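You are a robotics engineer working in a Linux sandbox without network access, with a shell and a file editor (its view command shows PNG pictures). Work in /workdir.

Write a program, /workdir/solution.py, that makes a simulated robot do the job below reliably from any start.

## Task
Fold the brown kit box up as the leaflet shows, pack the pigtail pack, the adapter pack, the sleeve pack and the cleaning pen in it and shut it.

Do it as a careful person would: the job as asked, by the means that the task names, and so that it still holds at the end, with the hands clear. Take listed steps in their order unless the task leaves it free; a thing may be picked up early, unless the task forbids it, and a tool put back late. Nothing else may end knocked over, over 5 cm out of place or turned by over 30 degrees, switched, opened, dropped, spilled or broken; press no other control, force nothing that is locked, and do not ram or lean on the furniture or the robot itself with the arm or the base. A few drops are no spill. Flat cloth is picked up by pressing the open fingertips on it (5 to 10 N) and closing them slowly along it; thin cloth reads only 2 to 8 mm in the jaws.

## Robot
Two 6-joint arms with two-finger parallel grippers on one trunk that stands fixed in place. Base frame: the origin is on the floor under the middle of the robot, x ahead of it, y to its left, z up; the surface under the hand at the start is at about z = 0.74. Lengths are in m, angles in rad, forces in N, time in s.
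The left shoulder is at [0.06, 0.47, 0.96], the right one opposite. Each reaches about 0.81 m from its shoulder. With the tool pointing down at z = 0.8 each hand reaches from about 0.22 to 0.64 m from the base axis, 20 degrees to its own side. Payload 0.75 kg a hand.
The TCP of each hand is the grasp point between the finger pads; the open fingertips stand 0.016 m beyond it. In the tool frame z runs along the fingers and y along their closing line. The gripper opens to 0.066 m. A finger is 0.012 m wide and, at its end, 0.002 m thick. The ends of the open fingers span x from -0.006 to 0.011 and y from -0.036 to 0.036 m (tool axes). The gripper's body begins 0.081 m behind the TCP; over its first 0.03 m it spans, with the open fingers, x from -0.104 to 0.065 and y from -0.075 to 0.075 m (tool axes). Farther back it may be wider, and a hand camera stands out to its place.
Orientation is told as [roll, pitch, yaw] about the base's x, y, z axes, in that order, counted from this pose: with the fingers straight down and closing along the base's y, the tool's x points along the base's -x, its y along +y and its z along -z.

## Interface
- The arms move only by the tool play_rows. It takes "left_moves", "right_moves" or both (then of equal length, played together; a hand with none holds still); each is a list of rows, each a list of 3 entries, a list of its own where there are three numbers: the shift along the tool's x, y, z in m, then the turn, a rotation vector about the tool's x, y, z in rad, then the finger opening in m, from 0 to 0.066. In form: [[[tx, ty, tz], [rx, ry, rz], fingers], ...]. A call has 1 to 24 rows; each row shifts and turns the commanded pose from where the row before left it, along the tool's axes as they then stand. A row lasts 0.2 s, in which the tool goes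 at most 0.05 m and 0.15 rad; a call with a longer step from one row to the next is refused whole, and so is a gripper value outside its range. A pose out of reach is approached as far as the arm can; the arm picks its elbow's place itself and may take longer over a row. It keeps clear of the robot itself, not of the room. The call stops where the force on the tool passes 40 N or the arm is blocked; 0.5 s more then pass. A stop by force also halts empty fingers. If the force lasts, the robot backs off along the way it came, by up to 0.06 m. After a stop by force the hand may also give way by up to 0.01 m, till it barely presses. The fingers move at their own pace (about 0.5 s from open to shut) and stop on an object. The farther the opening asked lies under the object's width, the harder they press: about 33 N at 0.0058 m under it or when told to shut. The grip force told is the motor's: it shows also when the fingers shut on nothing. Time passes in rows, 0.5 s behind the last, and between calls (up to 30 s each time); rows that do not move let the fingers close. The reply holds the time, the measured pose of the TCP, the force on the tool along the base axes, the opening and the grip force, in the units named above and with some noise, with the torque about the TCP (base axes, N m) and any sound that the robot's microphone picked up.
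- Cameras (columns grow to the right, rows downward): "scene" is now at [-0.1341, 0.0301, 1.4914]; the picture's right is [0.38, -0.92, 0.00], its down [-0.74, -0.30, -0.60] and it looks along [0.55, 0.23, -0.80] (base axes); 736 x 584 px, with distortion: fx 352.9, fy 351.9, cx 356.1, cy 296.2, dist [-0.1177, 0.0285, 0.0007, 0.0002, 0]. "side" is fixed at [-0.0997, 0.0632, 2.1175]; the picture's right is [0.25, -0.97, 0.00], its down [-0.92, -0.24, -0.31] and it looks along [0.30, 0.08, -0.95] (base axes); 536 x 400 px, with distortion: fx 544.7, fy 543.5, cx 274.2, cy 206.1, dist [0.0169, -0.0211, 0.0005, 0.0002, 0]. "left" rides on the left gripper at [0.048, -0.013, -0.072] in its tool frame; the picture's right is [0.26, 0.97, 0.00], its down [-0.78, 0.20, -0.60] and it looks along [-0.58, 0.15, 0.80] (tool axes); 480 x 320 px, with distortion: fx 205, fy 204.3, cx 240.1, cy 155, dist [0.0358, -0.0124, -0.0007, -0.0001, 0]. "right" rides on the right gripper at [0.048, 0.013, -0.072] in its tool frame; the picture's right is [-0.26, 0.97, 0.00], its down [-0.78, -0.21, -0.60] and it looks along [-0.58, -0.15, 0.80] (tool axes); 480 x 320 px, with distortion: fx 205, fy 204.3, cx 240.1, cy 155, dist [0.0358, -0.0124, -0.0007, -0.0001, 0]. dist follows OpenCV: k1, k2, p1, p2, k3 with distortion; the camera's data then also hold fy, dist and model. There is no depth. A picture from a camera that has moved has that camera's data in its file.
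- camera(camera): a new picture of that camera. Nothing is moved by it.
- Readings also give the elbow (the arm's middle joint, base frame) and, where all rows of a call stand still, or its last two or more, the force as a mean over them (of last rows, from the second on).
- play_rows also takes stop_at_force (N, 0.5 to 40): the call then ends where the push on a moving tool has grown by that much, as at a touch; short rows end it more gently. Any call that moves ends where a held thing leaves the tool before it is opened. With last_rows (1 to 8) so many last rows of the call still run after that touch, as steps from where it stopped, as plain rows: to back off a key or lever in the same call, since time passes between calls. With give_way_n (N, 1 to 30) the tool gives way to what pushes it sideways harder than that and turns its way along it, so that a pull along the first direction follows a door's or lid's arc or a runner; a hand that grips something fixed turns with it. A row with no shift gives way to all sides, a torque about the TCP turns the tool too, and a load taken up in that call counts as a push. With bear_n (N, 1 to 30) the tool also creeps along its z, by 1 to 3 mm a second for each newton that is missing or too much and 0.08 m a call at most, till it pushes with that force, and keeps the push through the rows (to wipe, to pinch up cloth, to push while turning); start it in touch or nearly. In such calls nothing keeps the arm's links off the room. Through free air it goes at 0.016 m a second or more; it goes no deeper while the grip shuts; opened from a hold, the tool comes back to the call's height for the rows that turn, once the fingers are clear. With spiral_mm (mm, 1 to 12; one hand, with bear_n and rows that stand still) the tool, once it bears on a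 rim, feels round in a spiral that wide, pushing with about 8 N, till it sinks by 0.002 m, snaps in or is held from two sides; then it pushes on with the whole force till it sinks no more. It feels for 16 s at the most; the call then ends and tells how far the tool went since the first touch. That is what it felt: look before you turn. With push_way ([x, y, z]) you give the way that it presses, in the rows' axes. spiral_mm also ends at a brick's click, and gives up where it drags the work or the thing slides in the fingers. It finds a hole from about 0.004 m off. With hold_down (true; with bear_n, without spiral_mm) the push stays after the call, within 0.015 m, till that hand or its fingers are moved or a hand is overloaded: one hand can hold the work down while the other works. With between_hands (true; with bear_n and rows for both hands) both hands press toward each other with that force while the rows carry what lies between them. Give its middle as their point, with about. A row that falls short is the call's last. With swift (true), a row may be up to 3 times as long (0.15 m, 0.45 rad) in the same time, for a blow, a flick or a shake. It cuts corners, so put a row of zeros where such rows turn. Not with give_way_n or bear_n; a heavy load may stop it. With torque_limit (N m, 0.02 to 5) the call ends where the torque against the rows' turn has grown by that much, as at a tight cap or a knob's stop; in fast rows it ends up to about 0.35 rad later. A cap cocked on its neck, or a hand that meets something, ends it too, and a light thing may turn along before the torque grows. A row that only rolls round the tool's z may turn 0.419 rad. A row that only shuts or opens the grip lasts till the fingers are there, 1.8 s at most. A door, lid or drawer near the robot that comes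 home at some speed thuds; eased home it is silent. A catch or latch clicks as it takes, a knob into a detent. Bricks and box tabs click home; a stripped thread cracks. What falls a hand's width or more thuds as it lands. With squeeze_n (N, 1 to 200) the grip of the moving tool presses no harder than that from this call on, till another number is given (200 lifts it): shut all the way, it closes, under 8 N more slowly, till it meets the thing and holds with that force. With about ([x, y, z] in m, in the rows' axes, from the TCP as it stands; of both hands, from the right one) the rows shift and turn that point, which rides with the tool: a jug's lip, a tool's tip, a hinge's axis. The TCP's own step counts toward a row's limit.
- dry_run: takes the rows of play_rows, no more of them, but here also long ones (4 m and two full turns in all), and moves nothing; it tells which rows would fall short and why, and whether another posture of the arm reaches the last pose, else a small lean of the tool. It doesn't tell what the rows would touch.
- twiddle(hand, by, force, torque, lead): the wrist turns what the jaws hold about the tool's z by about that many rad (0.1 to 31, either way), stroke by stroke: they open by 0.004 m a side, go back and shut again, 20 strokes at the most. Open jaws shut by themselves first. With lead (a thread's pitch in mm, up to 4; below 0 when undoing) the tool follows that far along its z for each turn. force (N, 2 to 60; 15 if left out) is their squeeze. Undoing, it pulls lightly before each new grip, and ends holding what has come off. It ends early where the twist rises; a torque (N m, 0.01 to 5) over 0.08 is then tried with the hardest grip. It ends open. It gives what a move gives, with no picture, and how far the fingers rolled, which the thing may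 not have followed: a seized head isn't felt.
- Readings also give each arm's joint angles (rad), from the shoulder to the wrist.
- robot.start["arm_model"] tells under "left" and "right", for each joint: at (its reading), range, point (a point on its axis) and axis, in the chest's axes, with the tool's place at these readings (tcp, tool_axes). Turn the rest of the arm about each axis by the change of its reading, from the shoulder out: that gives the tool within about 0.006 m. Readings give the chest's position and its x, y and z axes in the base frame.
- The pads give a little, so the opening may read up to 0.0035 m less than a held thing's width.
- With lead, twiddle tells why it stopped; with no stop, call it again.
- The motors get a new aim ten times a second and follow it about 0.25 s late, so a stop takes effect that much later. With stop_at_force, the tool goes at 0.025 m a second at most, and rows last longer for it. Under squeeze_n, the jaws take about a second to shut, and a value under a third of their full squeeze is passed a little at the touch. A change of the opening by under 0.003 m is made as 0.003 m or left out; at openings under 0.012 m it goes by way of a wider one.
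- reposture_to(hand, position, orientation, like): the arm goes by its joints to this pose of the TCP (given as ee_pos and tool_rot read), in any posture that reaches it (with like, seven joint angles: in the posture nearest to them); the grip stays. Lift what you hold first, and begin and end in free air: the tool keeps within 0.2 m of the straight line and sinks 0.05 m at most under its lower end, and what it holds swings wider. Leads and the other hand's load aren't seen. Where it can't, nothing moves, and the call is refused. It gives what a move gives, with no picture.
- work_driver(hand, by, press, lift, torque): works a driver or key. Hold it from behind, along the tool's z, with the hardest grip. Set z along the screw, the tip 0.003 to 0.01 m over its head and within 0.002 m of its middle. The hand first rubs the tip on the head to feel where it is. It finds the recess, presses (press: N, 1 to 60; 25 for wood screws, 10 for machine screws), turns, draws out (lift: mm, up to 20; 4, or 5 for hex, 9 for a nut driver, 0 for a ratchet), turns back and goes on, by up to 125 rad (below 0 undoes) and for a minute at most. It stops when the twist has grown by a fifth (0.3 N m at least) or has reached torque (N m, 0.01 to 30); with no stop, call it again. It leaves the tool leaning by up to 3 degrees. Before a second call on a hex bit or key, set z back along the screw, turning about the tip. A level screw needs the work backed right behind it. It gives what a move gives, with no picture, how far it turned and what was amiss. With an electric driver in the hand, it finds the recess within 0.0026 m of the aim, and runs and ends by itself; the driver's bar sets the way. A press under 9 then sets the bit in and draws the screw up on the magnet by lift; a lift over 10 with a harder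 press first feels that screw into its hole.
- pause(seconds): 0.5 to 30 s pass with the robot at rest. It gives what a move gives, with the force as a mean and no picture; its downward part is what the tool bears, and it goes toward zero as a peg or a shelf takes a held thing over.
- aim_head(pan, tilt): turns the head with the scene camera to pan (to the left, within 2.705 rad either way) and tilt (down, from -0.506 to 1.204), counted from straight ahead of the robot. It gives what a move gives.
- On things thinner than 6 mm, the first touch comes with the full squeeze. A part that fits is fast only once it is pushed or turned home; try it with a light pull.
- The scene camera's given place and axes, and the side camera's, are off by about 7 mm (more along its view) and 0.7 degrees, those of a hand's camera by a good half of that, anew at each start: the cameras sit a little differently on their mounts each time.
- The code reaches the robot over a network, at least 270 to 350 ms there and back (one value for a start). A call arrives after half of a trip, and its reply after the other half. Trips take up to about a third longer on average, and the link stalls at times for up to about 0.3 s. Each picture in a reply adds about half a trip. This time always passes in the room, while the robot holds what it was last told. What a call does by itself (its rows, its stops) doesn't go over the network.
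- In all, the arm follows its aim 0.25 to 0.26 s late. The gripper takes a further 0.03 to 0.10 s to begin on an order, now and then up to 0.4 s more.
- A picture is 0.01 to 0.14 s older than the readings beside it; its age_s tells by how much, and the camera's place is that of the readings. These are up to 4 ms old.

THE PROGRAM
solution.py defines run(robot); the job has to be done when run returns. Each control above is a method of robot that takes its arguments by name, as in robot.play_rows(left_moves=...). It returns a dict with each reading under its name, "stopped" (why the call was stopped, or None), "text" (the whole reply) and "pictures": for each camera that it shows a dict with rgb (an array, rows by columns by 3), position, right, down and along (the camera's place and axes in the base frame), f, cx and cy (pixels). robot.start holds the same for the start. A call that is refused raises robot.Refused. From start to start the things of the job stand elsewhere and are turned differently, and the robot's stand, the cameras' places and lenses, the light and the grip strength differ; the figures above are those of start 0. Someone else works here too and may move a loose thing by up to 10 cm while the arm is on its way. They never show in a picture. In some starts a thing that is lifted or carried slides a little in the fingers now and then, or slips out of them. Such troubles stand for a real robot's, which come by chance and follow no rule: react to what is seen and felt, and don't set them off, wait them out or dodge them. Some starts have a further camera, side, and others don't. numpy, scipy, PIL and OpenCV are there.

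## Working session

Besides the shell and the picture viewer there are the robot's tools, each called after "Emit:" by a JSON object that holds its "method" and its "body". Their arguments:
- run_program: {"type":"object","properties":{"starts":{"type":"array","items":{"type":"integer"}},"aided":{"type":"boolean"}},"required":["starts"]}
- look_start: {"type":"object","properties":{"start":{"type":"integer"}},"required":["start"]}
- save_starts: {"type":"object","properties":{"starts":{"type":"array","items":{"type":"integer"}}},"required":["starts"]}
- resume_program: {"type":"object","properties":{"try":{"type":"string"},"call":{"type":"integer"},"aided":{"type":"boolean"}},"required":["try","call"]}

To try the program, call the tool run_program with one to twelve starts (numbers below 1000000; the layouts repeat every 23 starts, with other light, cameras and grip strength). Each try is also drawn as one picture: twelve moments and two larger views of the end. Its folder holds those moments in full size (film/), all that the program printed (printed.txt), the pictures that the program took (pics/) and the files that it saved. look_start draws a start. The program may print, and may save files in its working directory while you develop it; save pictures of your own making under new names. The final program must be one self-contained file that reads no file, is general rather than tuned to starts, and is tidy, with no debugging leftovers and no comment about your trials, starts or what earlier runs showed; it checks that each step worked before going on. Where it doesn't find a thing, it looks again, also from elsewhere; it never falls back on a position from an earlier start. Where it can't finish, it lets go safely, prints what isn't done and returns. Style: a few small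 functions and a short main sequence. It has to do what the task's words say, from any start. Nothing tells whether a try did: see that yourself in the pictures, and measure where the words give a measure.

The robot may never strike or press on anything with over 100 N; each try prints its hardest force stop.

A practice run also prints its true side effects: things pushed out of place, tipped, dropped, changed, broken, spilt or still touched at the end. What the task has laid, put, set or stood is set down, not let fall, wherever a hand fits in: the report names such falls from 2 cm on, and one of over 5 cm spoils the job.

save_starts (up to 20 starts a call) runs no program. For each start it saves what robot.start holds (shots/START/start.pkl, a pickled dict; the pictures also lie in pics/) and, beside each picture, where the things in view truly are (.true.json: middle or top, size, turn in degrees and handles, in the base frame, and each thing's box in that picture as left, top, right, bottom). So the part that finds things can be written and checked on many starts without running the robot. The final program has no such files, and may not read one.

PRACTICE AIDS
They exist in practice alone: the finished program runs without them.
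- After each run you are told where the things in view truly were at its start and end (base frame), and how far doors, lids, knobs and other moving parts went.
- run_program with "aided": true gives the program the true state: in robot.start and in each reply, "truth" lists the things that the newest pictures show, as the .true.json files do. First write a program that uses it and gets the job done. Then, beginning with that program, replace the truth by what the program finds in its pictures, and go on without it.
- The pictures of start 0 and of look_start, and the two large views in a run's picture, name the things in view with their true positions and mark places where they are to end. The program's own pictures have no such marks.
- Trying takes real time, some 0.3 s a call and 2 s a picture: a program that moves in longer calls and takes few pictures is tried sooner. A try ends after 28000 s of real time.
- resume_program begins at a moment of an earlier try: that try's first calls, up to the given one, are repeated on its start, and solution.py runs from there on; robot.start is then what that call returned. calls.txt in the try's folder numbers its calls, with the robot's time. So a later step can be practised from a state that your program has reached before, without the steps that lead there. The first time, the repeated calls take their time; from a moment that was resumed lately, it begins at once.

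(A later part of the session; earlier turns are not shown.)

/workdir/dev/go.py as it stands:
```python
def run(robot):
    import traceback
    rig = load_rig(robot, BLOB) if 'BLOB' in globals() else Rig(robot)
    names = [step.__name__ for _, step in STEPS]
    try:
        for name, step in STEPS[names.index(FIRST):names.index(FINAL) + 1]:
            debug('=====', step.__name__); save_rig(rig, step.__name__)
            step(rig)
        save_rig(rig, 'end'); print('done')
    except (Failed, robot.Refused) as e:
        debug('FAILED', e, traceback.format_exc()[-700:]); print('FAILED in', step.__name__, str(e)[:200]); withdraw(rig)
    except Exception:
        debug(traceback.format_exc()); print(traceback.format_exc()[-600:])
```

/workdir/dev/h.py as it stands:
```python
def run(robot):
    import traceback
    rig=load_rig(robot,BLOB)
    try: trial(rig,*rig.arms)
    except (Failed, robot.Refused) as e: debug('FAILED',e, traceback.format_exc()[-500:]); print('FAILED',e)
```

```bash
cd /workdir; for r in 098 099 100; do dev/l $r | grep -v "at item\|^items\|^blocking\| set \|gripped" | cut -c1-125; done
```

```text
## 098_start23
===== survey
===== clear_table
  88 put [0.378 0.220 -21] [ 127 -374    9] [ 146 -331    9] F [-3 -8  8] w46.7 
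 120 put [0.378 0.220 -21] [ 237 -281   11] [ 268 -268   11] F [-1 -2  8] w32.9 
===== raise_sides
 191 seated gf 8.0 [0.342 0.196 -1] [51  5 -1] [-7  4  5] F [15  1  3] w59.1 
 194 lifted gf 0.1 [0.342 0.195 0] Rs=10 [ 24 -12  28] [-31 -10  34] F [ 8 -6 -4] w55.6 
 205 seated gf 6.3 [0.343 0.195 0] [46  2 -1] [-12   2   6] F [11  3  6] w58.3 
 208 lifted gf 1.6 [0.343 0.195 0] Rs=41 [34  2 24] [-22   2  31] F [12 -4 -7] w56.7 
 218 folded gf 1.5 [0.343 0.195 0] Rs=126 [-28  -2  35] [-84  -1  43] F [ 9 -6 -2] w57.0 
 226 far side [0.344 0.195 0] Rs=67 [-107  146  320] [-79 195 321] F [ 4 -3  2] w56.4 
 248 seated gf 9.7 [0.388 0.200 4] [-4  3  5] [55  1 -1] F [19 -3  8] w60.2 
 251 lifted gf 6.2 [0.388 0.200 4] Ls=32 [-10   1  32] [48  1 27] F [12 -2 -6] w58.6 
 262 folded gf 2.0 [0.388 0.200 3] Ls=133 [-82   2  40] [-25   2  32] F [ 8 -3  4] w57.2 
 270 near side [0.388 0.200 3] Ls=72 [-141  150  321] [-110  197  321] F [ 0 -1 -4] w56.4 
===== fold_ears
 305 ear [0.360 0.201 0] LFe=119 Ls=76 [-65 -75  32] [-110  -67   32] F [ 3 -6 -4] w46.2 
located [0.364 0.196] -0.7 {} [180, 180] [0.360 0.201 0] LFe=63 Ls=69
 321 ear [0.360 0.201 0] RFe=122 Rs=72 [ 66 -76  35] [111 -69  35] F [ 10 -10  -3] w45.9 
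located [0.365 0.195] -0.7 {} [240, 240] [0.360 0.201 0] RFe=65 Rs=64
 338 ear [0.364 0.201 -1] LBe=170 Ls=83 [-94  54  27] [-83  54  27] F [-4  4  2] w11.3 
located [0.368 0.195] -1.6 {} [219, 219] [0.364 0.201 -1] LBe=92 Ls=72
 356 ear [0.355 0.200 2] RBe=172 [102  62  31] [87 62 31] F [-8  7  8] w15.1 
 366 ears [0.356 0.201 2] RBe=94 [104  60  72] [74 60 72] F [ 2 -2 -5] w30.0 
===== lock_front
 391 seated gf 8.7 [0.355 0.199 2] [54  1  2] [-5  1  7] F [18 -2 -2] w59.1 
 395 lifted gf 3.1 [0.356 0.199 3] IW=18 WT=40 [29  1 49] [-27   0  55] F [17 -6  4] w56.7 
 414 under gf 0.6 [0.355 0.198 2] IW=7 WT=21 [23  2  7] [-12   2  52] F [ 6 -4  3] w56.2 
 418 root gf 0.9 [0.355 0.198 2] IW=10 WT=113 LFe=69 RFe=69 [-16 -20  26] [-51 -21  71] F [18 -8  9] w56.7 
 426 creased [0.355 0.198 2] WT=61 IW=6 RFe=65 LFe=63 [  21 -126    2] F [-4  4 28] w0.0 
 453 seated gf 7.1 [0.354 0.193 2] WT=64 [54  1  1] [ 3  0 31] F [ 9  4 -1] w58.6 
 456 lifted gf 2.0 [0.354 0.193 2] FW=43 LFe=66 Ls=69 [41  1 37] [-8  0 66] F [ 6  1 -4] w57.0 
 468 pinned [0.354 0.192 2] WT=56 FW=91 IW=2 LFe=112 RFe=113 [-16 -92  47] [-16 -84  60] F [-3 -4 15] w15.4 
 482 side [0.355 0.193 2] WT=61 Ls=88 LFe=90 RFe=116 [-16 -92  47] [-16 -84  60] F [-2 -4 12] w15.4 
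 492 side [0.355 0.193 2] WT=76 Rs=86 RFe=96 [-16 -93  45] [-16 -85  57] F [ 0 -1 12] w14.6 
 502 64 [0.356 0.192 1] WT=97 RFe=90 IW=55 Rs=91 [18 -1 33] [-23  -1  17] F [-8 -5  5] w44.3 
 509 eased -4.7 gf 5.0 [0.355 0.195 1] WT=81 IW=99 [ 44 -97  25] [ 44 -80  18] F [-4  4  2] w18.4  heard: click, click
 514 pressed [0.355 0.195 1] WT=89 IW=91 [-27 -87  41] [-27 -78  56] F [-2 -1 23] w17.0 
 528 rolled [0.361 0.192 2] [-107  161  320] [-89 192 320] F [ 0 -1 -3] w36.2 
===== pack
located [0.362 0.187] 0.8 {} [274, 274] [0.361 0.192 2] IW=88
 605 put [0.341 0.070 6] [-60  47  12] [-19  48  12] F [-4 -8  7] w40.8 
 632 put [0.341 0.070 6] [ 0 29 12] [18 29 11] F [-3 -6  6] w17.3 
 659 put [0.341 0.070 6] [ 55 -29  16] [ 22 -29  16] F [-6 -7 10] w32.9 
 686 put [0.341 0.070 6] [-60 -30  11] [-14 -30  11] F [-4 -6  4] w46.7 
===== fold_flap
 788 seated gf 9.3 [0.357 -0.101 7] [-15  -4   5] [45 -3  0] F [20  4  8] w60.5 
 791 lifted gf 5.4 [0.357 -0.101 7] Fl=28 [-18  -4  26] [40 -3 21] F [10  1 -6] w58.6 
 800 folded gf 0.7 [0.357 -0.100 7] Fl=116 [-52   2  69] [-12   2  29] F [4 2 4] w56.7 
 806 flap [0.357 -0.100 7] Fl=62 [-68 453 319] [-35 498 319] F [ 1 -1 -4] w56.4 
===== fold_wings
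 840 seated gf 7.1 [0.363 -0.106 6] [44  3 -1] [-15   3   4] F [17 -1  5] w59.4 
 843 lifted gf 0.0 [0.364 -0.105 7] Rw=11 [ 15 -11  23] [-41  -9  29] F [ 5 -7 -4] w56.4 
 854 seated gf 6.3 [0.364 -0.106 7] [37  3 -1] [-22   3   6] F [12  3  8] w59.1 
 857 lifted gf 2.8 [0.364 -0.106 7] Rw=40 [28  3 19] [-29   3  26] F [13 -5 -7] w57.5 
 870 folded gf 0.0 [0.364 -0.106 6] Rw=172 [-32  -3   6] [-87  -2  13] F [-3  1 17] w55.6 
 879 far wing [0.365 -0.106 6] Rw=98 [-82 454 319] [-51 500 319] F [ 4 -2  2] w56.4 
 913 seated gf 9.7 [0.381 -0.107 4] [-13  -1   5] [46 -3 -1] F [ 22 -14  11] w59.9 
 916 lifted gf 6.0 [0.381 -0.107 4] Lw=26 [-16  -2  24] [42 -3 19] F [13 -4 -6] w58.3 
 930 folded gf 0.0 [0.380 -0.107 4] [-91  -4  11] [-36  -2   3] F [ 2 -3 16] w55.6 
 939 near wing [0.380 -0.107 4] [-113  454  321] [-82 501 321] F [ 1  0 -4] w55.9 
===== lift_lid
 984 pinched [0.379 -0.104 2] [-83 246  18] F [0 1 1] w0.0 
located [ 0.379 -0.11 ] -0.1 {'back wall': -3} [230, 229] [0.379 -0.104 2]
1005 behind [0.379 -0.104 2] [-34 383  17] F [-4  0  4] w0.0 
===== shut
1027 147 [0.377 -0.107 5] Fl=85 Lid=111 [-33 -28 138] F [-3  7  4] w0.0 
located [ 0.334 -0.083] 24.5 {'lid': 73} [25, 51] [0.376 -0.103 5] Lid=123
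1036 158 [0.376 -0.103 5] [-18 -68 113] F [-2  9  4] w0.0 
1042 on flap [0.380 -0.068 3] Fl=80 Lid=126 [  38 -119  120] [ 39 -69 128] F [ -4 -13  20] w50.5 
FAILED the left hand does not reach [ 0.273 -0.034  0.884] e({arm: poses}, step, wait):
           ~~~~~~~~~^^^^^^^^^^^^^^^^^^^^^^^^^^
  File "solution.py", line 338, in move
    plans = {arm: arm.plan(marks, step) for arm, marks in paths.items()}
                  ~~~~~~~~^^^^^^^^^^^^^
  File "solution.py", line 264, in plan
    leg = self.straight(q, last, mark, step) or [(joints, mark.push, mark.grip) for joints in self.swing(q, mark.pose)]
                                                                                              ~~~~~~~~~~^^^^^^^^^^^^^^
  File "solution.py", line 293, in swing
    raise Failed(f"the {self.name} hand does not reach {pose[:3, 3].round(3)}")
<run_path>.Failed: the left hand does not reach [ 0.273 -0.034  0.884]
## 098_start29
===== survey
===== clear_table
  85 put [0.318 0.203 25] [ -34 -398    7] [ -70 -380    7] F [-1 -1  4] w41.0 
 114 put [0.318 0.203 25] [-202 -284    8] [-172 -298    8] F [-4 -2  5] w33.1 
===== raise_sides
 213 seated gf 8.5 [0.359 0.189 -1] [54  0  1] [-4  0  6] F [22 -4  5] w58.6 
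 216 lifted gf 0.1 [0.356 0.189 1] Rs=7 [ 23 -16  28] [-33 -14  35] F [10 -9 -4] w55.9 
 227 seated gf 7.3 [0.358 0.188 1] [48 -1  1] [-10  -1   7] F [16 -1  8] w58.3 
 230 lifted gf 2.6 [0.357 0.188 1] Rs=39 [37  1 28] [-20   1  34] F [15 -6 -5] w56.9 
 240 folded gf 1.2 [0.357 0.188 1] Rs=126 [-29  -5  37] [-85  -4  45] F [10 -6 -2] w56.4 
 248 far side [0.357 0.188 1] Rs=67 [-106  149  324] [-76 197 323] F [ 3 -3  2] w55.9 
 284 seated gf 8.3 [0.397 0.190 1] [-3  1  6] [55  0  1] F [19 -8  6] w58.3 
 287 lifted gf 5.2 [0.397 0.190 1] Ls=32 [-10   0  34] [47  0 29] F [11 -3 -5] w57.6 
 297 folded gf 1.4 [0.397 0.190 0] Ls=133 [-83   3  42] [-27   3  35] F [ 7 -5  4] w56.4 
 305 near side [0.397 0.190 0] Ls=71 [-146  144  322] [-117  192  322] F [ 1 -1 -4] w55.9 
===== fold_ears
 338 ear [0.367 0.192 -4] LFe=118 Ls=76 [-65 -77  38] [-110  -70   37] F [ 3 -7 -4] w45.8 
located [0.363 0.196] -2.6 {} [163, 163] [0.367 0.192 -4] LFe=63 Ls=68
 353 ear [0.357 0.192 -1] RFe=95 Rs=80 [ 58 -92  49] [105 -85  49] F [ 4 -9  6] w47.5 
located [0.354 0.196] 0.2 {} [236, 236] [0.357 0.192 -1] RFe=49 Rs=67
 371 ear [0.360 0.192 -1] LBe=167 Ls=84 [-93  50  28] [-84  50  28] F [-1  2  1] w9.1 
located [0.357 0.195] -0.5 {} [211, 211] [0.361 0.192 -2] LBe=93 Ls=72
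 388 ear [0.359 0.191 -1] RBe=172 Rs=79 [97 54 29] [85 54 29] F [-6  5  2] w11.8 
 398 ears [0.359 0.191 0] RBe=95 Rs=67 [102  58  72] [72 58 73] F [ 2 -1 -4] w29.8 
===== lock_front
 422 seated gf 6.6 [0.355 0.196 0] [47  1  5] [-10   0  12] F [ 7  4 -2] w57.8 
 425 lifted gf 3.5 [0.355 0.196 0] IW=14 WT=14 FW=11 [32  1 47] [-25   0  53] F [20 -7  4] w57.1 
 444 under gf 0.1 [0.354 0.194 0] [22  0 11] [-13   0  55] F [ 5 -4  3] w55.9 
 448 root gf 0.1 [0.354 0.194 0] [-22 -29  30] [-56 -31  74] F [ 5 -4  4] w55.9 
 456 creased [0.354 0.194 0] [  18 -128    4] F [-2  2 30] w0.0 
 482 seated gf 0.0 [0.349 0.187 -1] [ 32 -25  10] [-16 -27  40] F [-2  1 -5] w55.9 
 485 lifted gf 0.1 [0.349 0.187 -1] [ 29 -15  43] [-18 -17  72] F [-1  1 -6] w55.9 
 498 seated gf 0.1 [0.349 0.187 -1] [ 28 -29  12] [-19 -33  42] F [-1  1 -4] w55.9 
 500 lifted gf 0.1 [0.349 0.186 -1] [ 29 -15  44] [-19 -17  74] F [ 0  0 -4] w55.9 
 513 seated gf 0.0 [0.349 0.186 -1] [ 26 -33  12] [-21 -36  42] F [-2  1 -4] w55.9 
 516 lifted gf 0.0 [0.349 0.186 -1] [ 29 -14  45] [-19 -16  75] F [ 1  0 -3] w55.9 
 528 seated gf 0.1 [0.349 0.186 -1] [ 27 -33  13] [-20 -36  43] F [-2  1 -4] w55.9 
 531 lifted gf 0.1 [0.349 0.186 -1] [ 29 -14  46] [-19 -15  76] F [ 1  0 -4] w55.9 
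 544 seated gf 0.0 [0.348 0.185 -1] [ 22 -37  15] [-25 -41  45] F [-1  1 -4] w55.9 
 546 lifted gf 0.1 [0.348 0.185 -1] Ls=69 [ 31 -14  44] [-17 -16  74] F [ 1  0 -4] w55.9 
 559 seated gf 0.0 [0.348 0.185 -1] [ 21 -35  17] [-26 -38  48] F [-7  3 -4] w55.9 
 562 lifted gf 0.0 [0.348 0.185 -1] [ 29 -14  46] [-19 -16  76] F [ 1  0 -3] w55.9 
FAILED the front wall could not be lifted Traceback (most recent call last):
  File "solution.py", line 1625, in run
    step(rig)
    ~~~~^^^^^
  File "solution.py", line 1267, in lock_front
    raise_front(rig)
    ~~~~~~~~~~~^^^^^
  File "solution.py", line 1209, in raise_front
    lift(rig, right, "front wall", 56, tool(90), -15, lean=30, clear=36)
    ~~~~^^^^^^^^^^^^^^^^^^^^^^^^^^^^^^^^^^^^^^^^^^^^^^^^^^^^^^^^^^^^^^^^
  File "solution.py", line 1090, in lift
    raise Failed(f"the {name} could not be lifted")
<run_path>.Failed: the front wall could not be lifted
## 098_start36
===== survey
===== clear_table
  79 drawn [0.249 0.192 -2] [ 214 -165   22] F [ 5 12  1] w0.0 
 101 drawn [0.249 0.192 -2] [ 207 -223   19] F [ 7 11  1] w0.0 
 131 put [0.249 0.192 -2] [ 263 -331    8] [ 295 -297    8] F [3 1 2] w46.8 
 161 put [0.249 0.192 -2] [ 128 -300    8] [ 127 -282    8] F [1 1 4] w17.5 
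===== raise_sides
   STOP 182.3 None right hand out of reach, approached as far as the arm can: row 3 (row 3: the arm would meet the robot's bo
FAILED the right hand was stopped: None ides
    bring(rig, side_station(rig, "far side", 1), FRONT_END, BACK_WALL)
    ~~~~~^^^^^^^^^^^^^^^^^^^^^^^^^^^^^^^^^^^^^^^^^^^^^^^^^^^^^^^^^^^^^
  File "solution.py", line 1038, in bring
    hold(rig, holder)
    ~~~~^^^^^^^^^^^^^
  File "solution.py", line 1009, in hold
    return press(rig, arm, spot(rig.box, how.point, rig.box[:3, :3].T @ arm.goal[:3, :3]), how.force)
  File "solution.py", line 999, in press
    work(rig, arm, [Mark(pose, arm.push - more * Z)], 4)
    ~~~~^^^^^^^^^^^^^^^^^^^^^^^^^^^^^^^^^^^^^^^^^^^^^^^^
  File "solution.py", line 943, in work
    raise Failed(f"the {arm.name} hand was stopped: {rig.reply['stopped']}")
<run_path>.Failed: the right hand was stopped: None
## 099*
## 100*grep: /workdir/runs/099*/log.txt: No such file or directory
grep: /workdir/runs/100*/log.txt: No such file or directory
```

```bash
cd /workdir; ls; wc -l src/*; cat mk.py
```

```text
dev
mk.py
old
pics
runs
shots
solution.py
src
start0
   54 src/05_debug.py
   91 src/10_geom.py
  232 src/20_arm.py
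   47 src/30_view.py
  142 src/40_blank.py
  129 src/45_box.py
   55 src/50_survey.py
  118 src/55_items.py
   53 src/58_room.py
  129 src/59_moves.py
  110 src/60_fold.py
  113 src/65_front.py
  189 src/70_pack.py
  128 src/75_close.py
   25 src/80_main.py
 1615 total
#!/usr/bin/env python3
"""mk.py [first [final [run]]]: a development build of solution.py that runs these steps, from the run's saved state; mk.py final: the clean build;
mk.py dev/eN.py run step: an experiment from a saved state"""
import sys,glob,base64,zlib,pickle,re
a=sys.argv[1:]
def records(f):
    out=[]; f=open(f,'rb')
    try:
        while 1: out.append(pickle.load(f))
    except EOFError: return out
def blob(run,step):
    d=glob.glob('/workdir/runs/%s*'%run)[0]
    if step[0].isdigit():
        saved=[pickle.load(open(f,'rb')) for f in glob.glob(d+'/*.pkl') if not f.endswith(('moves.pkl','looks.pkl','survey.pkl'))]
        m=[m for m in records(d+'/moves.pkl') if m['t']<=float(step)+.05][-1]; t=m['t']
        saved=sorted((r for r in saved if r['rest']['reply']['time_s']<=t),key=lambda r:r['rest']['reply']['time_s'])
        r=saved[-1] if saved else pickle.loads(zlib.decompress(base64.b64decode(re.search(r"BLOB='(.*)'",open(d+'/solution.py').read()).group(1))))
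        r['rest'].update(m.get('rest') or dict(box=m['box'],folds=records(d+'/looks.pkl')[-1]['folds'])); r['rest']['reply']['time_s']=t
        for arm in r['arms']:
            s=m['arms'][arm['name']]; arm.update({k:v for k,v in s.items() if k!='pose'})
            if 'bend' not in s: arm['width']=arm['grip']=float(re.search(arm['name']+'_grip_width: (.*)',m['text']).group(1))
    else: r=pickle.load(open(f'{d}/{step}.pkl','rb'))
    r['rest']['heard']=''; t=r['rest']['reply']['time_s']; r['rest']['reply']['pictures']={}
    print(d.split('/')[-1],[l.strip() for l in open(d+'/calls.txt') if ' %s s'%t in l][:2])
    return '\nBLOB=%r\n'%base64.b64encode(zlib.compress(pickle.dumps(r))).decode()
if a[:1]==['final']:
    s=''.join(open(f).read() for f in sorted(glob.glob('/workdir/src/[1-8]*.py')))
    s=re.sub(r'(?m)^( *)return snap\(.*\n',r'\1return\n',s)
    s=re.sub(r'(?m)^ *(snap|debug|keep|log|log_look|things|save_rig)\(.*\n','',s)
else:
    s=''.join(open(f).read() for f in sorted(glob.glob('/workdir/src/[0-8]*.py')))
    open('/workdir/dev/core.py','w').write(s)
    if a and a[0].endswith('.py'):
        s+=blob(a[1],a[2])+open('/workdir/dev/h.py').read()+open(a[0]).read()
    else:
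        s+='\nFIRST,FINAL=%r,%r\n'%((a+['survey'])[0],a[1] if len(a)>1 else 'shut')+(blob(a[2],a[0]) if len(a)>2 else '')+open('/workdir/dev/go.py').read()
open('/workdir/solution.py','w').write(s); compile(s,'s','exec')
```

```bash
cd /workdir; cat src/05_debug.py src/10_geom.py src/20_arm.py
```

```text
import pickle, os, time
import numpy as np
np.set_printoptions(suppress=True, linewidth=220, precision=4)
AIDED = [False]; TRUTH = {}
def debug(*a):
    with open('log.txt', 'a') as f: print(*a, file=f)
def plain(o):
    if isinstance(o, (list, tuple)): return [plain(i) for i in o]
    if isinstance(o, dict): return {k: plain(v) for k, v in o.items()}
    if type(o).__name__ == 'View': return dict(view=1, rgb=o.rgb, pose=o.pose, arm=o.arm.name if o.arm else None, q=o.q, f=o.focus[0], fy=o.focus[1], cx=o.centre[0], cy=o.centre[1], dist=o.dist)
    if type(o).__name__ == 'Arm': return dict(o.__dict__)
    return o
def keep(name, o): pickle.dump(plain(o), open(name + '.pkl', 'wb'))
SHORT = {'left side':'Ls','right side':'Rs','left front ear':'LFe','right front ear':'RFe','left back ear':'LBe','right back ear':'RBe','front wall':'FW','wall top':'WT','inner wall':'IW','back wall':'BW','lid':'Lid','left lid wing':'Lw','right lid wing':'Rw','lid flap':'Fl'}
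LAST = {}
def truth_line(truth):
    """the box and the folds that changed since they were last told"""
    out = []
    for t in truth or []:
        n = t['name'].replace('brown kit box', '').strip()
        if n == '': out.insert(0, '[%.3f %.3f %d%s]' % (*t['centre'][:2], t['yaw'], ' tilt %d' % t['tilt'] if t['tilt'] else ''))
        elif n in SHORT and abs(t['now'] - LAST.get(n, 0)) > 2.5: out.append('%s=%.0f' % (SHORT[n], t['now'])); LAST[n] = t['now']
    return ' '.join(out)
def truth_box(rig): return truth_line(rig.seen.get('truth'))
def tips(arm, base): return [(place(np.linalg.inv(base) @ arm.pose, (0, s * arm.width / 2, TIP)) * 1000).round().astype(int) for s in ((-1, 1) if arm.width > .003 else (0,))]
def snap(rig, tag, arm, base=None, cams=('scene',)):
    T = {}
    if rig.robot.start.get('truth'):
        for c in cams + (arm.name,):
            for t in rig.robot.camera(camera=c).get('truth') or []: T[t['name']] = t
    base = rig.box if base is None else base
    debug('%4.0f' % rig.reply['time_s'], tag, truth_line(list(T.values())), *tips(arm, base), 'F', (base[:3, :3].T @ arm.force).round().astype(int), 'w%.1f' % (arm.width * 1000), (rig.reply['stopped'] or '')[:80], *[l for l in rig.reply['text'].split('\n') if 'sound' in l or 'heard' in l or 'reach' in l])
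def things(rig):
    inv = np.linalg.inv(rig.box)
    debug([(t['name'][:3], (1000 * place(inv, t['centre'])).round().tolist(), t['yaw'], t['tilt']) for t in rig.robot.camera(camera='scene').get('truth') or [] if 'box' not in t['name']])
def save_rig(rig, name='rig'):
    pickle.dump(dict(arms=[dict(a.__dict__) for a in rig.arms], rest={k: v for k, v in rig.__dict__.items() if k not in ('robot', 'arms', 'left', 'right', 'seen')}), open(name + '.pkl', 'wb'))
    debug('saved', name, 'at time', getattr(rig, 'reply', {}).get('time_s'))
def load_rig(robot, blob):
    import base64, zlib
    d = pickle.loads(zlib.decompress(base64.b64decode(blob)))
    rig = Rig.__new__(Rig); rig.robot = robot; rig.folds = {}; rig.__dict__.update(d['rest'])
    rig.arms = [Arm.__new__(Arm) for _ in range(2)]
    for a, s in zip(rig.arms, d['arms']): a.lead = np.zeros(6); a.__dict__.update(s)
    rig.left, rig.right = rig.arms
    return rig
def log(rig, rows, options):
    if rig.reply['stopped'] or 'reach' in rig.reply['text']: debug('   STOP', rig.reply['time_s'], rig.reply['stopped'], *[l for l in rig.reply['text'].split('\n') if 'reach' in l])
    with open('moves.pkl', 'ab') as f:
        pickle.dump(dict(box=rig.box, t=rig.reply['time_s'], stopped=rig.reply['stopped'], text=rig.reply['text'], options=options, n={k: len(v) for k, v in rows.items()}, arms={a.name: dict(q=a.q, aim=a.aim, slack=a.slack, push=a.push, command=a.command, force=a.force, pose=a.pose, bend=a.bend, grip=a.grip, width=a.width) for a in rig.arms}, rest=dict(box=rig.box, folds=rig.folds, items=rig.items, packed=rig.packed)), f)
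def log_look(rig, reply, view):
    rig.seen = reply
    with open('looks.pkl', 'ab') as f:
        pickle.dump(dict(t=reply.get('time_s'), box=rig.box, folds=dict(rig.folds), truth=reply.get('truth'), arm=view.arm.name if view.arm else None, pose=view.pose, leaflet=rig.leaflet), f)
from contextlib import suppress
from functools import partial
from itertools import product
from typing import NamedTuple

import cv2
import numpy as np
from scipy.ndimage import map_coordinates
from scipy.optimize import least_squares
from scipy.spatial.transform import Rotation

TABLE = 0.74
CARD = 0.003
OPEN = 0.066
TIP = 0.017  # from the TCP to the fingertips
X, Y, Z = np.eye(3)


class Failed(Exception):
    """A step that did not work."""


# ---------------------------------------------------------------- geometry

def turn(vector):
    return cv2.Rodrigues(np.asarray(vector, float))[0]


def turn_of(rotation):
    return Rotation.from_matrix(rotation).as_rotvec()


def frame(rotation=np.eye(3), position=(0, 0, 0)):
    pose = np.eye(4)
    pose[:3, :3], pose[:3, 3] = rotation, position
    return pose


def nudge(six):
    """The pose of a rotation vector and a shift."""
    return frame(turn(six[:3]), six[3:])


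def between(a, b):
    """Rotation vector and shift from pose a to pose b, in the axes of a."""
    step = np.linalg.solve(a, b)
    return np.r_[turn_of(step[:3, :3]), step[:3, 3]]


def hinge(axis, point, angle):
    rotation = turn(np.asarray(axis) * angle)
    return frame(rotation, point - rotation @ point)


def on_table(x, y, yaw):
    return frame(turn(Z * yaw), (x, y, TABLE))


def yaw_of(pose):
    return np.arctan2(pose[1, 0], pose[0, 0])


def place(pose, points):
    return np.asarray(points) @ pose[:3, :3].T + pose[:3, 3]


def unit(v):
    return v / (np.linalg.norm(v, axis=-1, keepdims=True) + 1e-12)


def cos(degrees):
    return np.cos(np.radians(degrees))


def sin(degrees):
    return np.sin(np.radians(degrees))


def heading(degrees):
    return np.array([cos(degrees), sin(degrees), 0])


def tool(spin=0, lean=0, toward=0):
    """Fingers down, spun about the vertical, then leant so that they point toward a bearing (degrees)."""
    leaning = turn(np.cross(heading(toward), Z) * np.radians(lean))
    return leaning @ turn(Z * np.radians(spin)) @ np.diag([-1.0, 1, -1])


def tip_at(point, rotation, side=0.0):
    """The tool pose that puts the fingertips (or a point aside of them along tool y) at a point."""
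    return frame(rotation, np.asarray(point) - rotation @ (0, side, TIP))


# ---------------------------------------------------------------- arms

JOINTS = [0, 1, 3, 4, 5, 6]
SLACK = np.array([2.9, 11.3, 7.3, 2.5, 3.5, 2]) * 1e-3  # how far each joint trails its command
STIFFNESS = np.array([43, 265, 227, 78, 37, 10.4])  # N m per rad
PLATFORM = (0.168, 0.85)  # the x and z within which the robot's own platform lies


def hand_points(poses, grip):
    """The outermost points of the fingers and the gripper's body at tool poses."""
    hand = np.array([(x, s * y, z) for s in (-1, 1) for x, y, z in (
        (0, grip / 2 + 0.002, TIP), (0, grip / 2 + 0.031, -0.033), (0.03, grip / 2 + 0.037, -0.06), (-0.03, grip / 2 + 0.037, -0.06),
        (0, 0.08, -0.08), (0.065, 0.03, -0.08), (-0.104, 0.03, -0.08))])
    return hand @ np.swapaxes(poses[..., :3, :3], -1, -2) + poses[..., None, :3, 3]


class Mark(NamedTuple):
    """A true tool pose, the force that the fingertips are to put on things there, and the opening."""
    pose: np.ndarray
    push: np.ndarray = np.zeros(3)
    grip: float = None

    def toward(self, other, part):
        step = between(self.pose, other.pose)
        grip = None if other.grip is None else self.grip + (other.grip - self.grip) * part
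        return Mark(self.pose @ nudge(step * part), self.push + (other.push - self.push) * part, grip)


class Arm:
    """One arm's kinematics, with the errors of its readings and what it was last told."""

    def __init__(self, name, reading):
        model = reading["arm_model"][name]
        chest = np.array(reading["chest position"])
        self.name = name
        self.axes = unit(np.array(model["axis"])[JOINTS])
        self.points = np.array(model["point"])[JOINTS] + chest
        self.rest = np.array(model["at"])[JOINTS]
        self.limits = np.array(model["range"])[JOINTS]
        self.home = frame(turn(turn_of(np.transpose(model["tool_axes"]))), model["tcp"] + chest)
        self.offset = np.zeros(6)
        self.grip = OPEN
        self.read(reading)
        self.mount = np.linalg.solve(self.read_pose, camera_pose(reading["pictures"][name]))
        self.restart()

    def chain(self, q):
        """The tool's pose, the joints' axes and a point on each."""
        pose, axes, points = np.eye(4), [], []
        for axis, point, angle in zip(self.axes, self.points, q - self.rest):
            axes.append(pose[:3, :3] @ axis)
            points.append(place(pose, point))
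            pose = pose @ hinge(axis, point, angle)
        return pose @ self.home, np.array(axes), np.array(points)

    def solve(self, pose, q):
        """The joint angles near q for a tool pose, or None."""
        for _ in range(40):
            now, axes, points = self.chain(q)
            miss = np.r_[turn_of(pose[:3, :3] @ now[:3, :3].T), pose[:3, 3] - now[:3, 3]]
            if np.abs(miss).max() < 2e-5:
                return q
            jac = np.c_[axes, np.cross(axes, now[:3, 3] - points)].T
            step = np.linalg.solve(jac.T @ jac + 1e-6 * np.eye(6), jac.T @ miss)
            q = q + step * min(1, 0.4 / np.abs(step).max())
        return None

    def read(self, reading):
        rotation = Rotation.from_euler("xyz", reading[self.name + "_tool_rot"]).as_matrix()
        self.read_pose = frame(rotation @ tool(), reading[self.name + "_ee_pos"])
        self.q = np.array(reading[self.name + "_joint angles"])[JOINTS]
        finer = self.solve(self.read_pose, self.q)
        if finer is not None and np.abs(finer - self.q).max() < 0.02:
            self.q = finer
        self.force = np.array(reading[self.name + "_force"])
        self.width, self.grip_force = reading[self.name + "_grip_width"], reading[self.name + "_grip_force"]

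    def restart(self):
        """The commanded pose is the measured one: at the start and after a stop."""
        self.slack, self.bend, self.lead = np.zeros((3, 6))
        self.push = np.zeros(3)
        self.catch_up()

    def catch_up(self):
        """Reckon the commanded pose from the measured one."""
        self.command, self.aim = self.chain(self.q + self.lead)[0], self.q

    @property
    def pose(self):
        """Where the tool truly is."""
        return self.chain(self.q + self.offset)[0]

    @property
    def goal(self):
        """Where the tool is meant to be."""
        return self.chain(self.aim + self.offset)[0]

    def within_limits(self, q):
        return q is not None and np.all(np.abs(q - self.offset - self.limits.mean(1)) < np.ptp(self.limits, axis=1) / 2 - 0.04)

    def posture(self, pose):
        """The true joint angles for a tool pose with the wrist unflipped, or None."""
        for spin in (0, 2, -2):
            q = self.solve(pose, np.r_[self.rest[:3], 0, 1.2, spin])
            if q is not None:
                q[5] = (q[5] + np.pi) % (2 * np.pi) - np.pi
                if self.within_limits(q) and q[4] > 0.15:
                    return q
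        return None

    def plan(self, marks, step):
        """Joint readings, pushes and openings, row by row, on straight lines through marks."""
        last, q, path = Mark(self.goal, self.push, self.grip), self.aim + self.offset, []
        for mark in marks:
            mark = mark if isinstance(mark, Mark) else Mark(mark)
            mark = mark._replace(grip=last.grip if mark.grip is None else mark.grip)
            leg = self.straight(q, last, mark, step) or [(joints, mark.push, mark.grip) for joints in self.swing(q, mark.pose)]
            last, q = mark, leg[-1][0]
            path += [(joints - self.offset, push, grip) for joints, push, grip in leg]
        return path

    def straight(self, q, start, end, step):
        """The rows from one mark to the next, or None where the joints can't follow or the turn is wide."""
        turning, shift = np.linalg.norm(between(start.pose, end.pose).reshape(2, 3), axis=1)
        count, leg = 1 + int(max(shift / step, turning / min(0.12, 16 * step), np.linalg.norm(end.push - start.push) / 3.1)), []
        for part in np.arange(1, count + 1) / count:
            now = start.toward(end, part)
            q = self.solve(now.pose, q)
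            if turning > 1.5 or not self.within_limits(q):
                return None
            leg.append((q, now.push, now.grip))
        return leg

    def swing(self, q, pose):
        """Rows for a wide turn in free air: it goes by the joints, so that the wrist turns the right way round, and arches a little."""
        def arched(part):
            joints = q + part * (end - q)
            over = self.chain(joints)[0]
            over[2, 3] = max(over[2, 3], np.interp(part, (0, 1), heights) + 0.025 * np.sin(np.pi * part))
            higher = self.solve(over, joints)
            return higher if self.within_limits(higher) else joints

        end = self.posture(pose)
        heights = [self.chain(q)[0][2, 3], pose[2, 3]]
        if end is None or min(heights) < TABLE + 0.075:
            raise Failed(f"the {self.name} hand does not reach {pose[:3, 3].round(3)}")
        poses = [self.chain(arched(part))[0] for part in np.linspace(0, 1, 9)]
        steps = np.array([between(a, b) for a, b in zip(poses, poses[1:])])
        count = 1 + int(8 * np.linalg.norm(steps.reshape(-1, 2, 3) / [[0.13], [0.038]], axis=2).max())
        return [arched(part) for part in np.arange(1, count + 1) / count]

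    def row(self, q, push, grip):
        """The row that takes the joints to q, led by their slack, by the shoulder's sag and by what a push bends them."""
        pose, axes, points = self.chain(q)
        levers = np.cross(axes, place(pose, Z * TIP) - points)
        bend = levers @ push / STIFFNESS
        self.slack = np.clip(self.slack + (q + bend - self.aim - self.bend) / 0.003, -1, 1)
        self.bend, self.push, self.grip = bend, push, grip
        self.lead = bend + self.slack * SLACK
        reach = np.linalg.norm(place(pose, Z * -0.1)[:2] - points[1, :2])
        self.lead[1] += (reach - 0.37) * (0.03 * self.slack[1] - 0.047) - 0.003
        command = self.chain(q + self.lead)[0]
        nearest = min((x for x, _, z in hand_points(command, grip) if z < PLATFORM[1]), default=1)
        command[0, 3] += max(0, min(PLATFORM[0] + 0.005 - nearest, pose[0, 3] - command[0, 3] + 0.01))
        step = between(self.command, command)
        step *= min(1, 0.049 / (np.linalg.norm(step[3:]) + 1e-9), 0.149 / (np.linalg.norm(step[:3]) + 1e-9))
        self.command, self.aim = self.command @ nudge(step), q
        return [step[3:].tolist(), step[:3].tolist(), float(self.grip)]


class Rig:
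    """The robot: its two arms, its cameras and what is known of the box."""

    def __init__(self, robot):
        self.robot = robot
        self.left, self.right = self.arms = [Arm(name, robot.start) for name in ("left", "right")]
        self.head_error = np.eye(4)
        self.box, self.folds = on_table(0.35, 0.15, 0), {}
        self.leaflet, self.items, self.packed = None, {}, set()
        self.heard = ""

    def note(self, reply):
        self.reply = reply
        self.heard += reply["text"]
        for arm in self.arms:
            arm.read(reply)
        return reply

    def move(self, paths, step=0.035, wait=0, **options):
        """Take each arm through its poses. Tells whether the way was gone without a stop."""
        plans = {arm: arm.plan(marks, step) for arm, marks in paths.items()}
        count = max(map(len, plans.values())) + wait
        for first in range(0, count, 24):
            rows = {arm.name + "_moves": [arm.row(*plan[min(k, len(plan) - 1)]) for k in range(first, min(first + 24, count))]
                    for arm, plan in plans.items()}
            reply = self.note(self.robot.play_rows(**rows, **options))
            log(self, rows, options)
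            if reply["stopped"] or "out of reach" in reply["text"]:
                self.regain(plans, reply["stopped"])
                self.reply = reply
                return False
        return True

    def regain(self, moved, stopped):
        """A stop slackens both arms, so a hand that held presses again. After a row that fell short, only free air tells the command."""
        if stopped:
            holding = {arm: [Mark(arm.goal, arm.push)] for arm in self.arms if arm not in moved and arm.push.any()}
            for arm in self.arms:
                arm.restart()
            return holding and self.move(holding, 0.004)
        for arm in moved:
            arm.catch_up()
        if any(arm.push.any() for arm in moved):
            self.move({arm: [arm.goal, frame(position=0.05 * Z) @ arm.goal] for arm in moved}, 0.01, wait=2)
            self.regain(moved, None)

    def go(self, arm, *poses, grip=None, step=0.035, wait=0):
        """Move one arm through free air."""
        arm.grip = arm.grip if grip is None else grip
        if not self.move({arm: poses}, step, wait):
            raise Failed(f"the {arm.name} hand was stopped on its way: {self.reply['stopped']}")

    def look(self, arm=None):
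        """A picture from a hand, or from the head."""
        name = arm.name if arm else "scene"
        reply = self.robot.camera(camera=name)
        picture = reply["pictures"][name]
        view = View(picture, arm.pose @ arm.mount if arm else camera_pose(picture) @ self.head_error, arm)
        log_look(self, reply, view)
        return view
```

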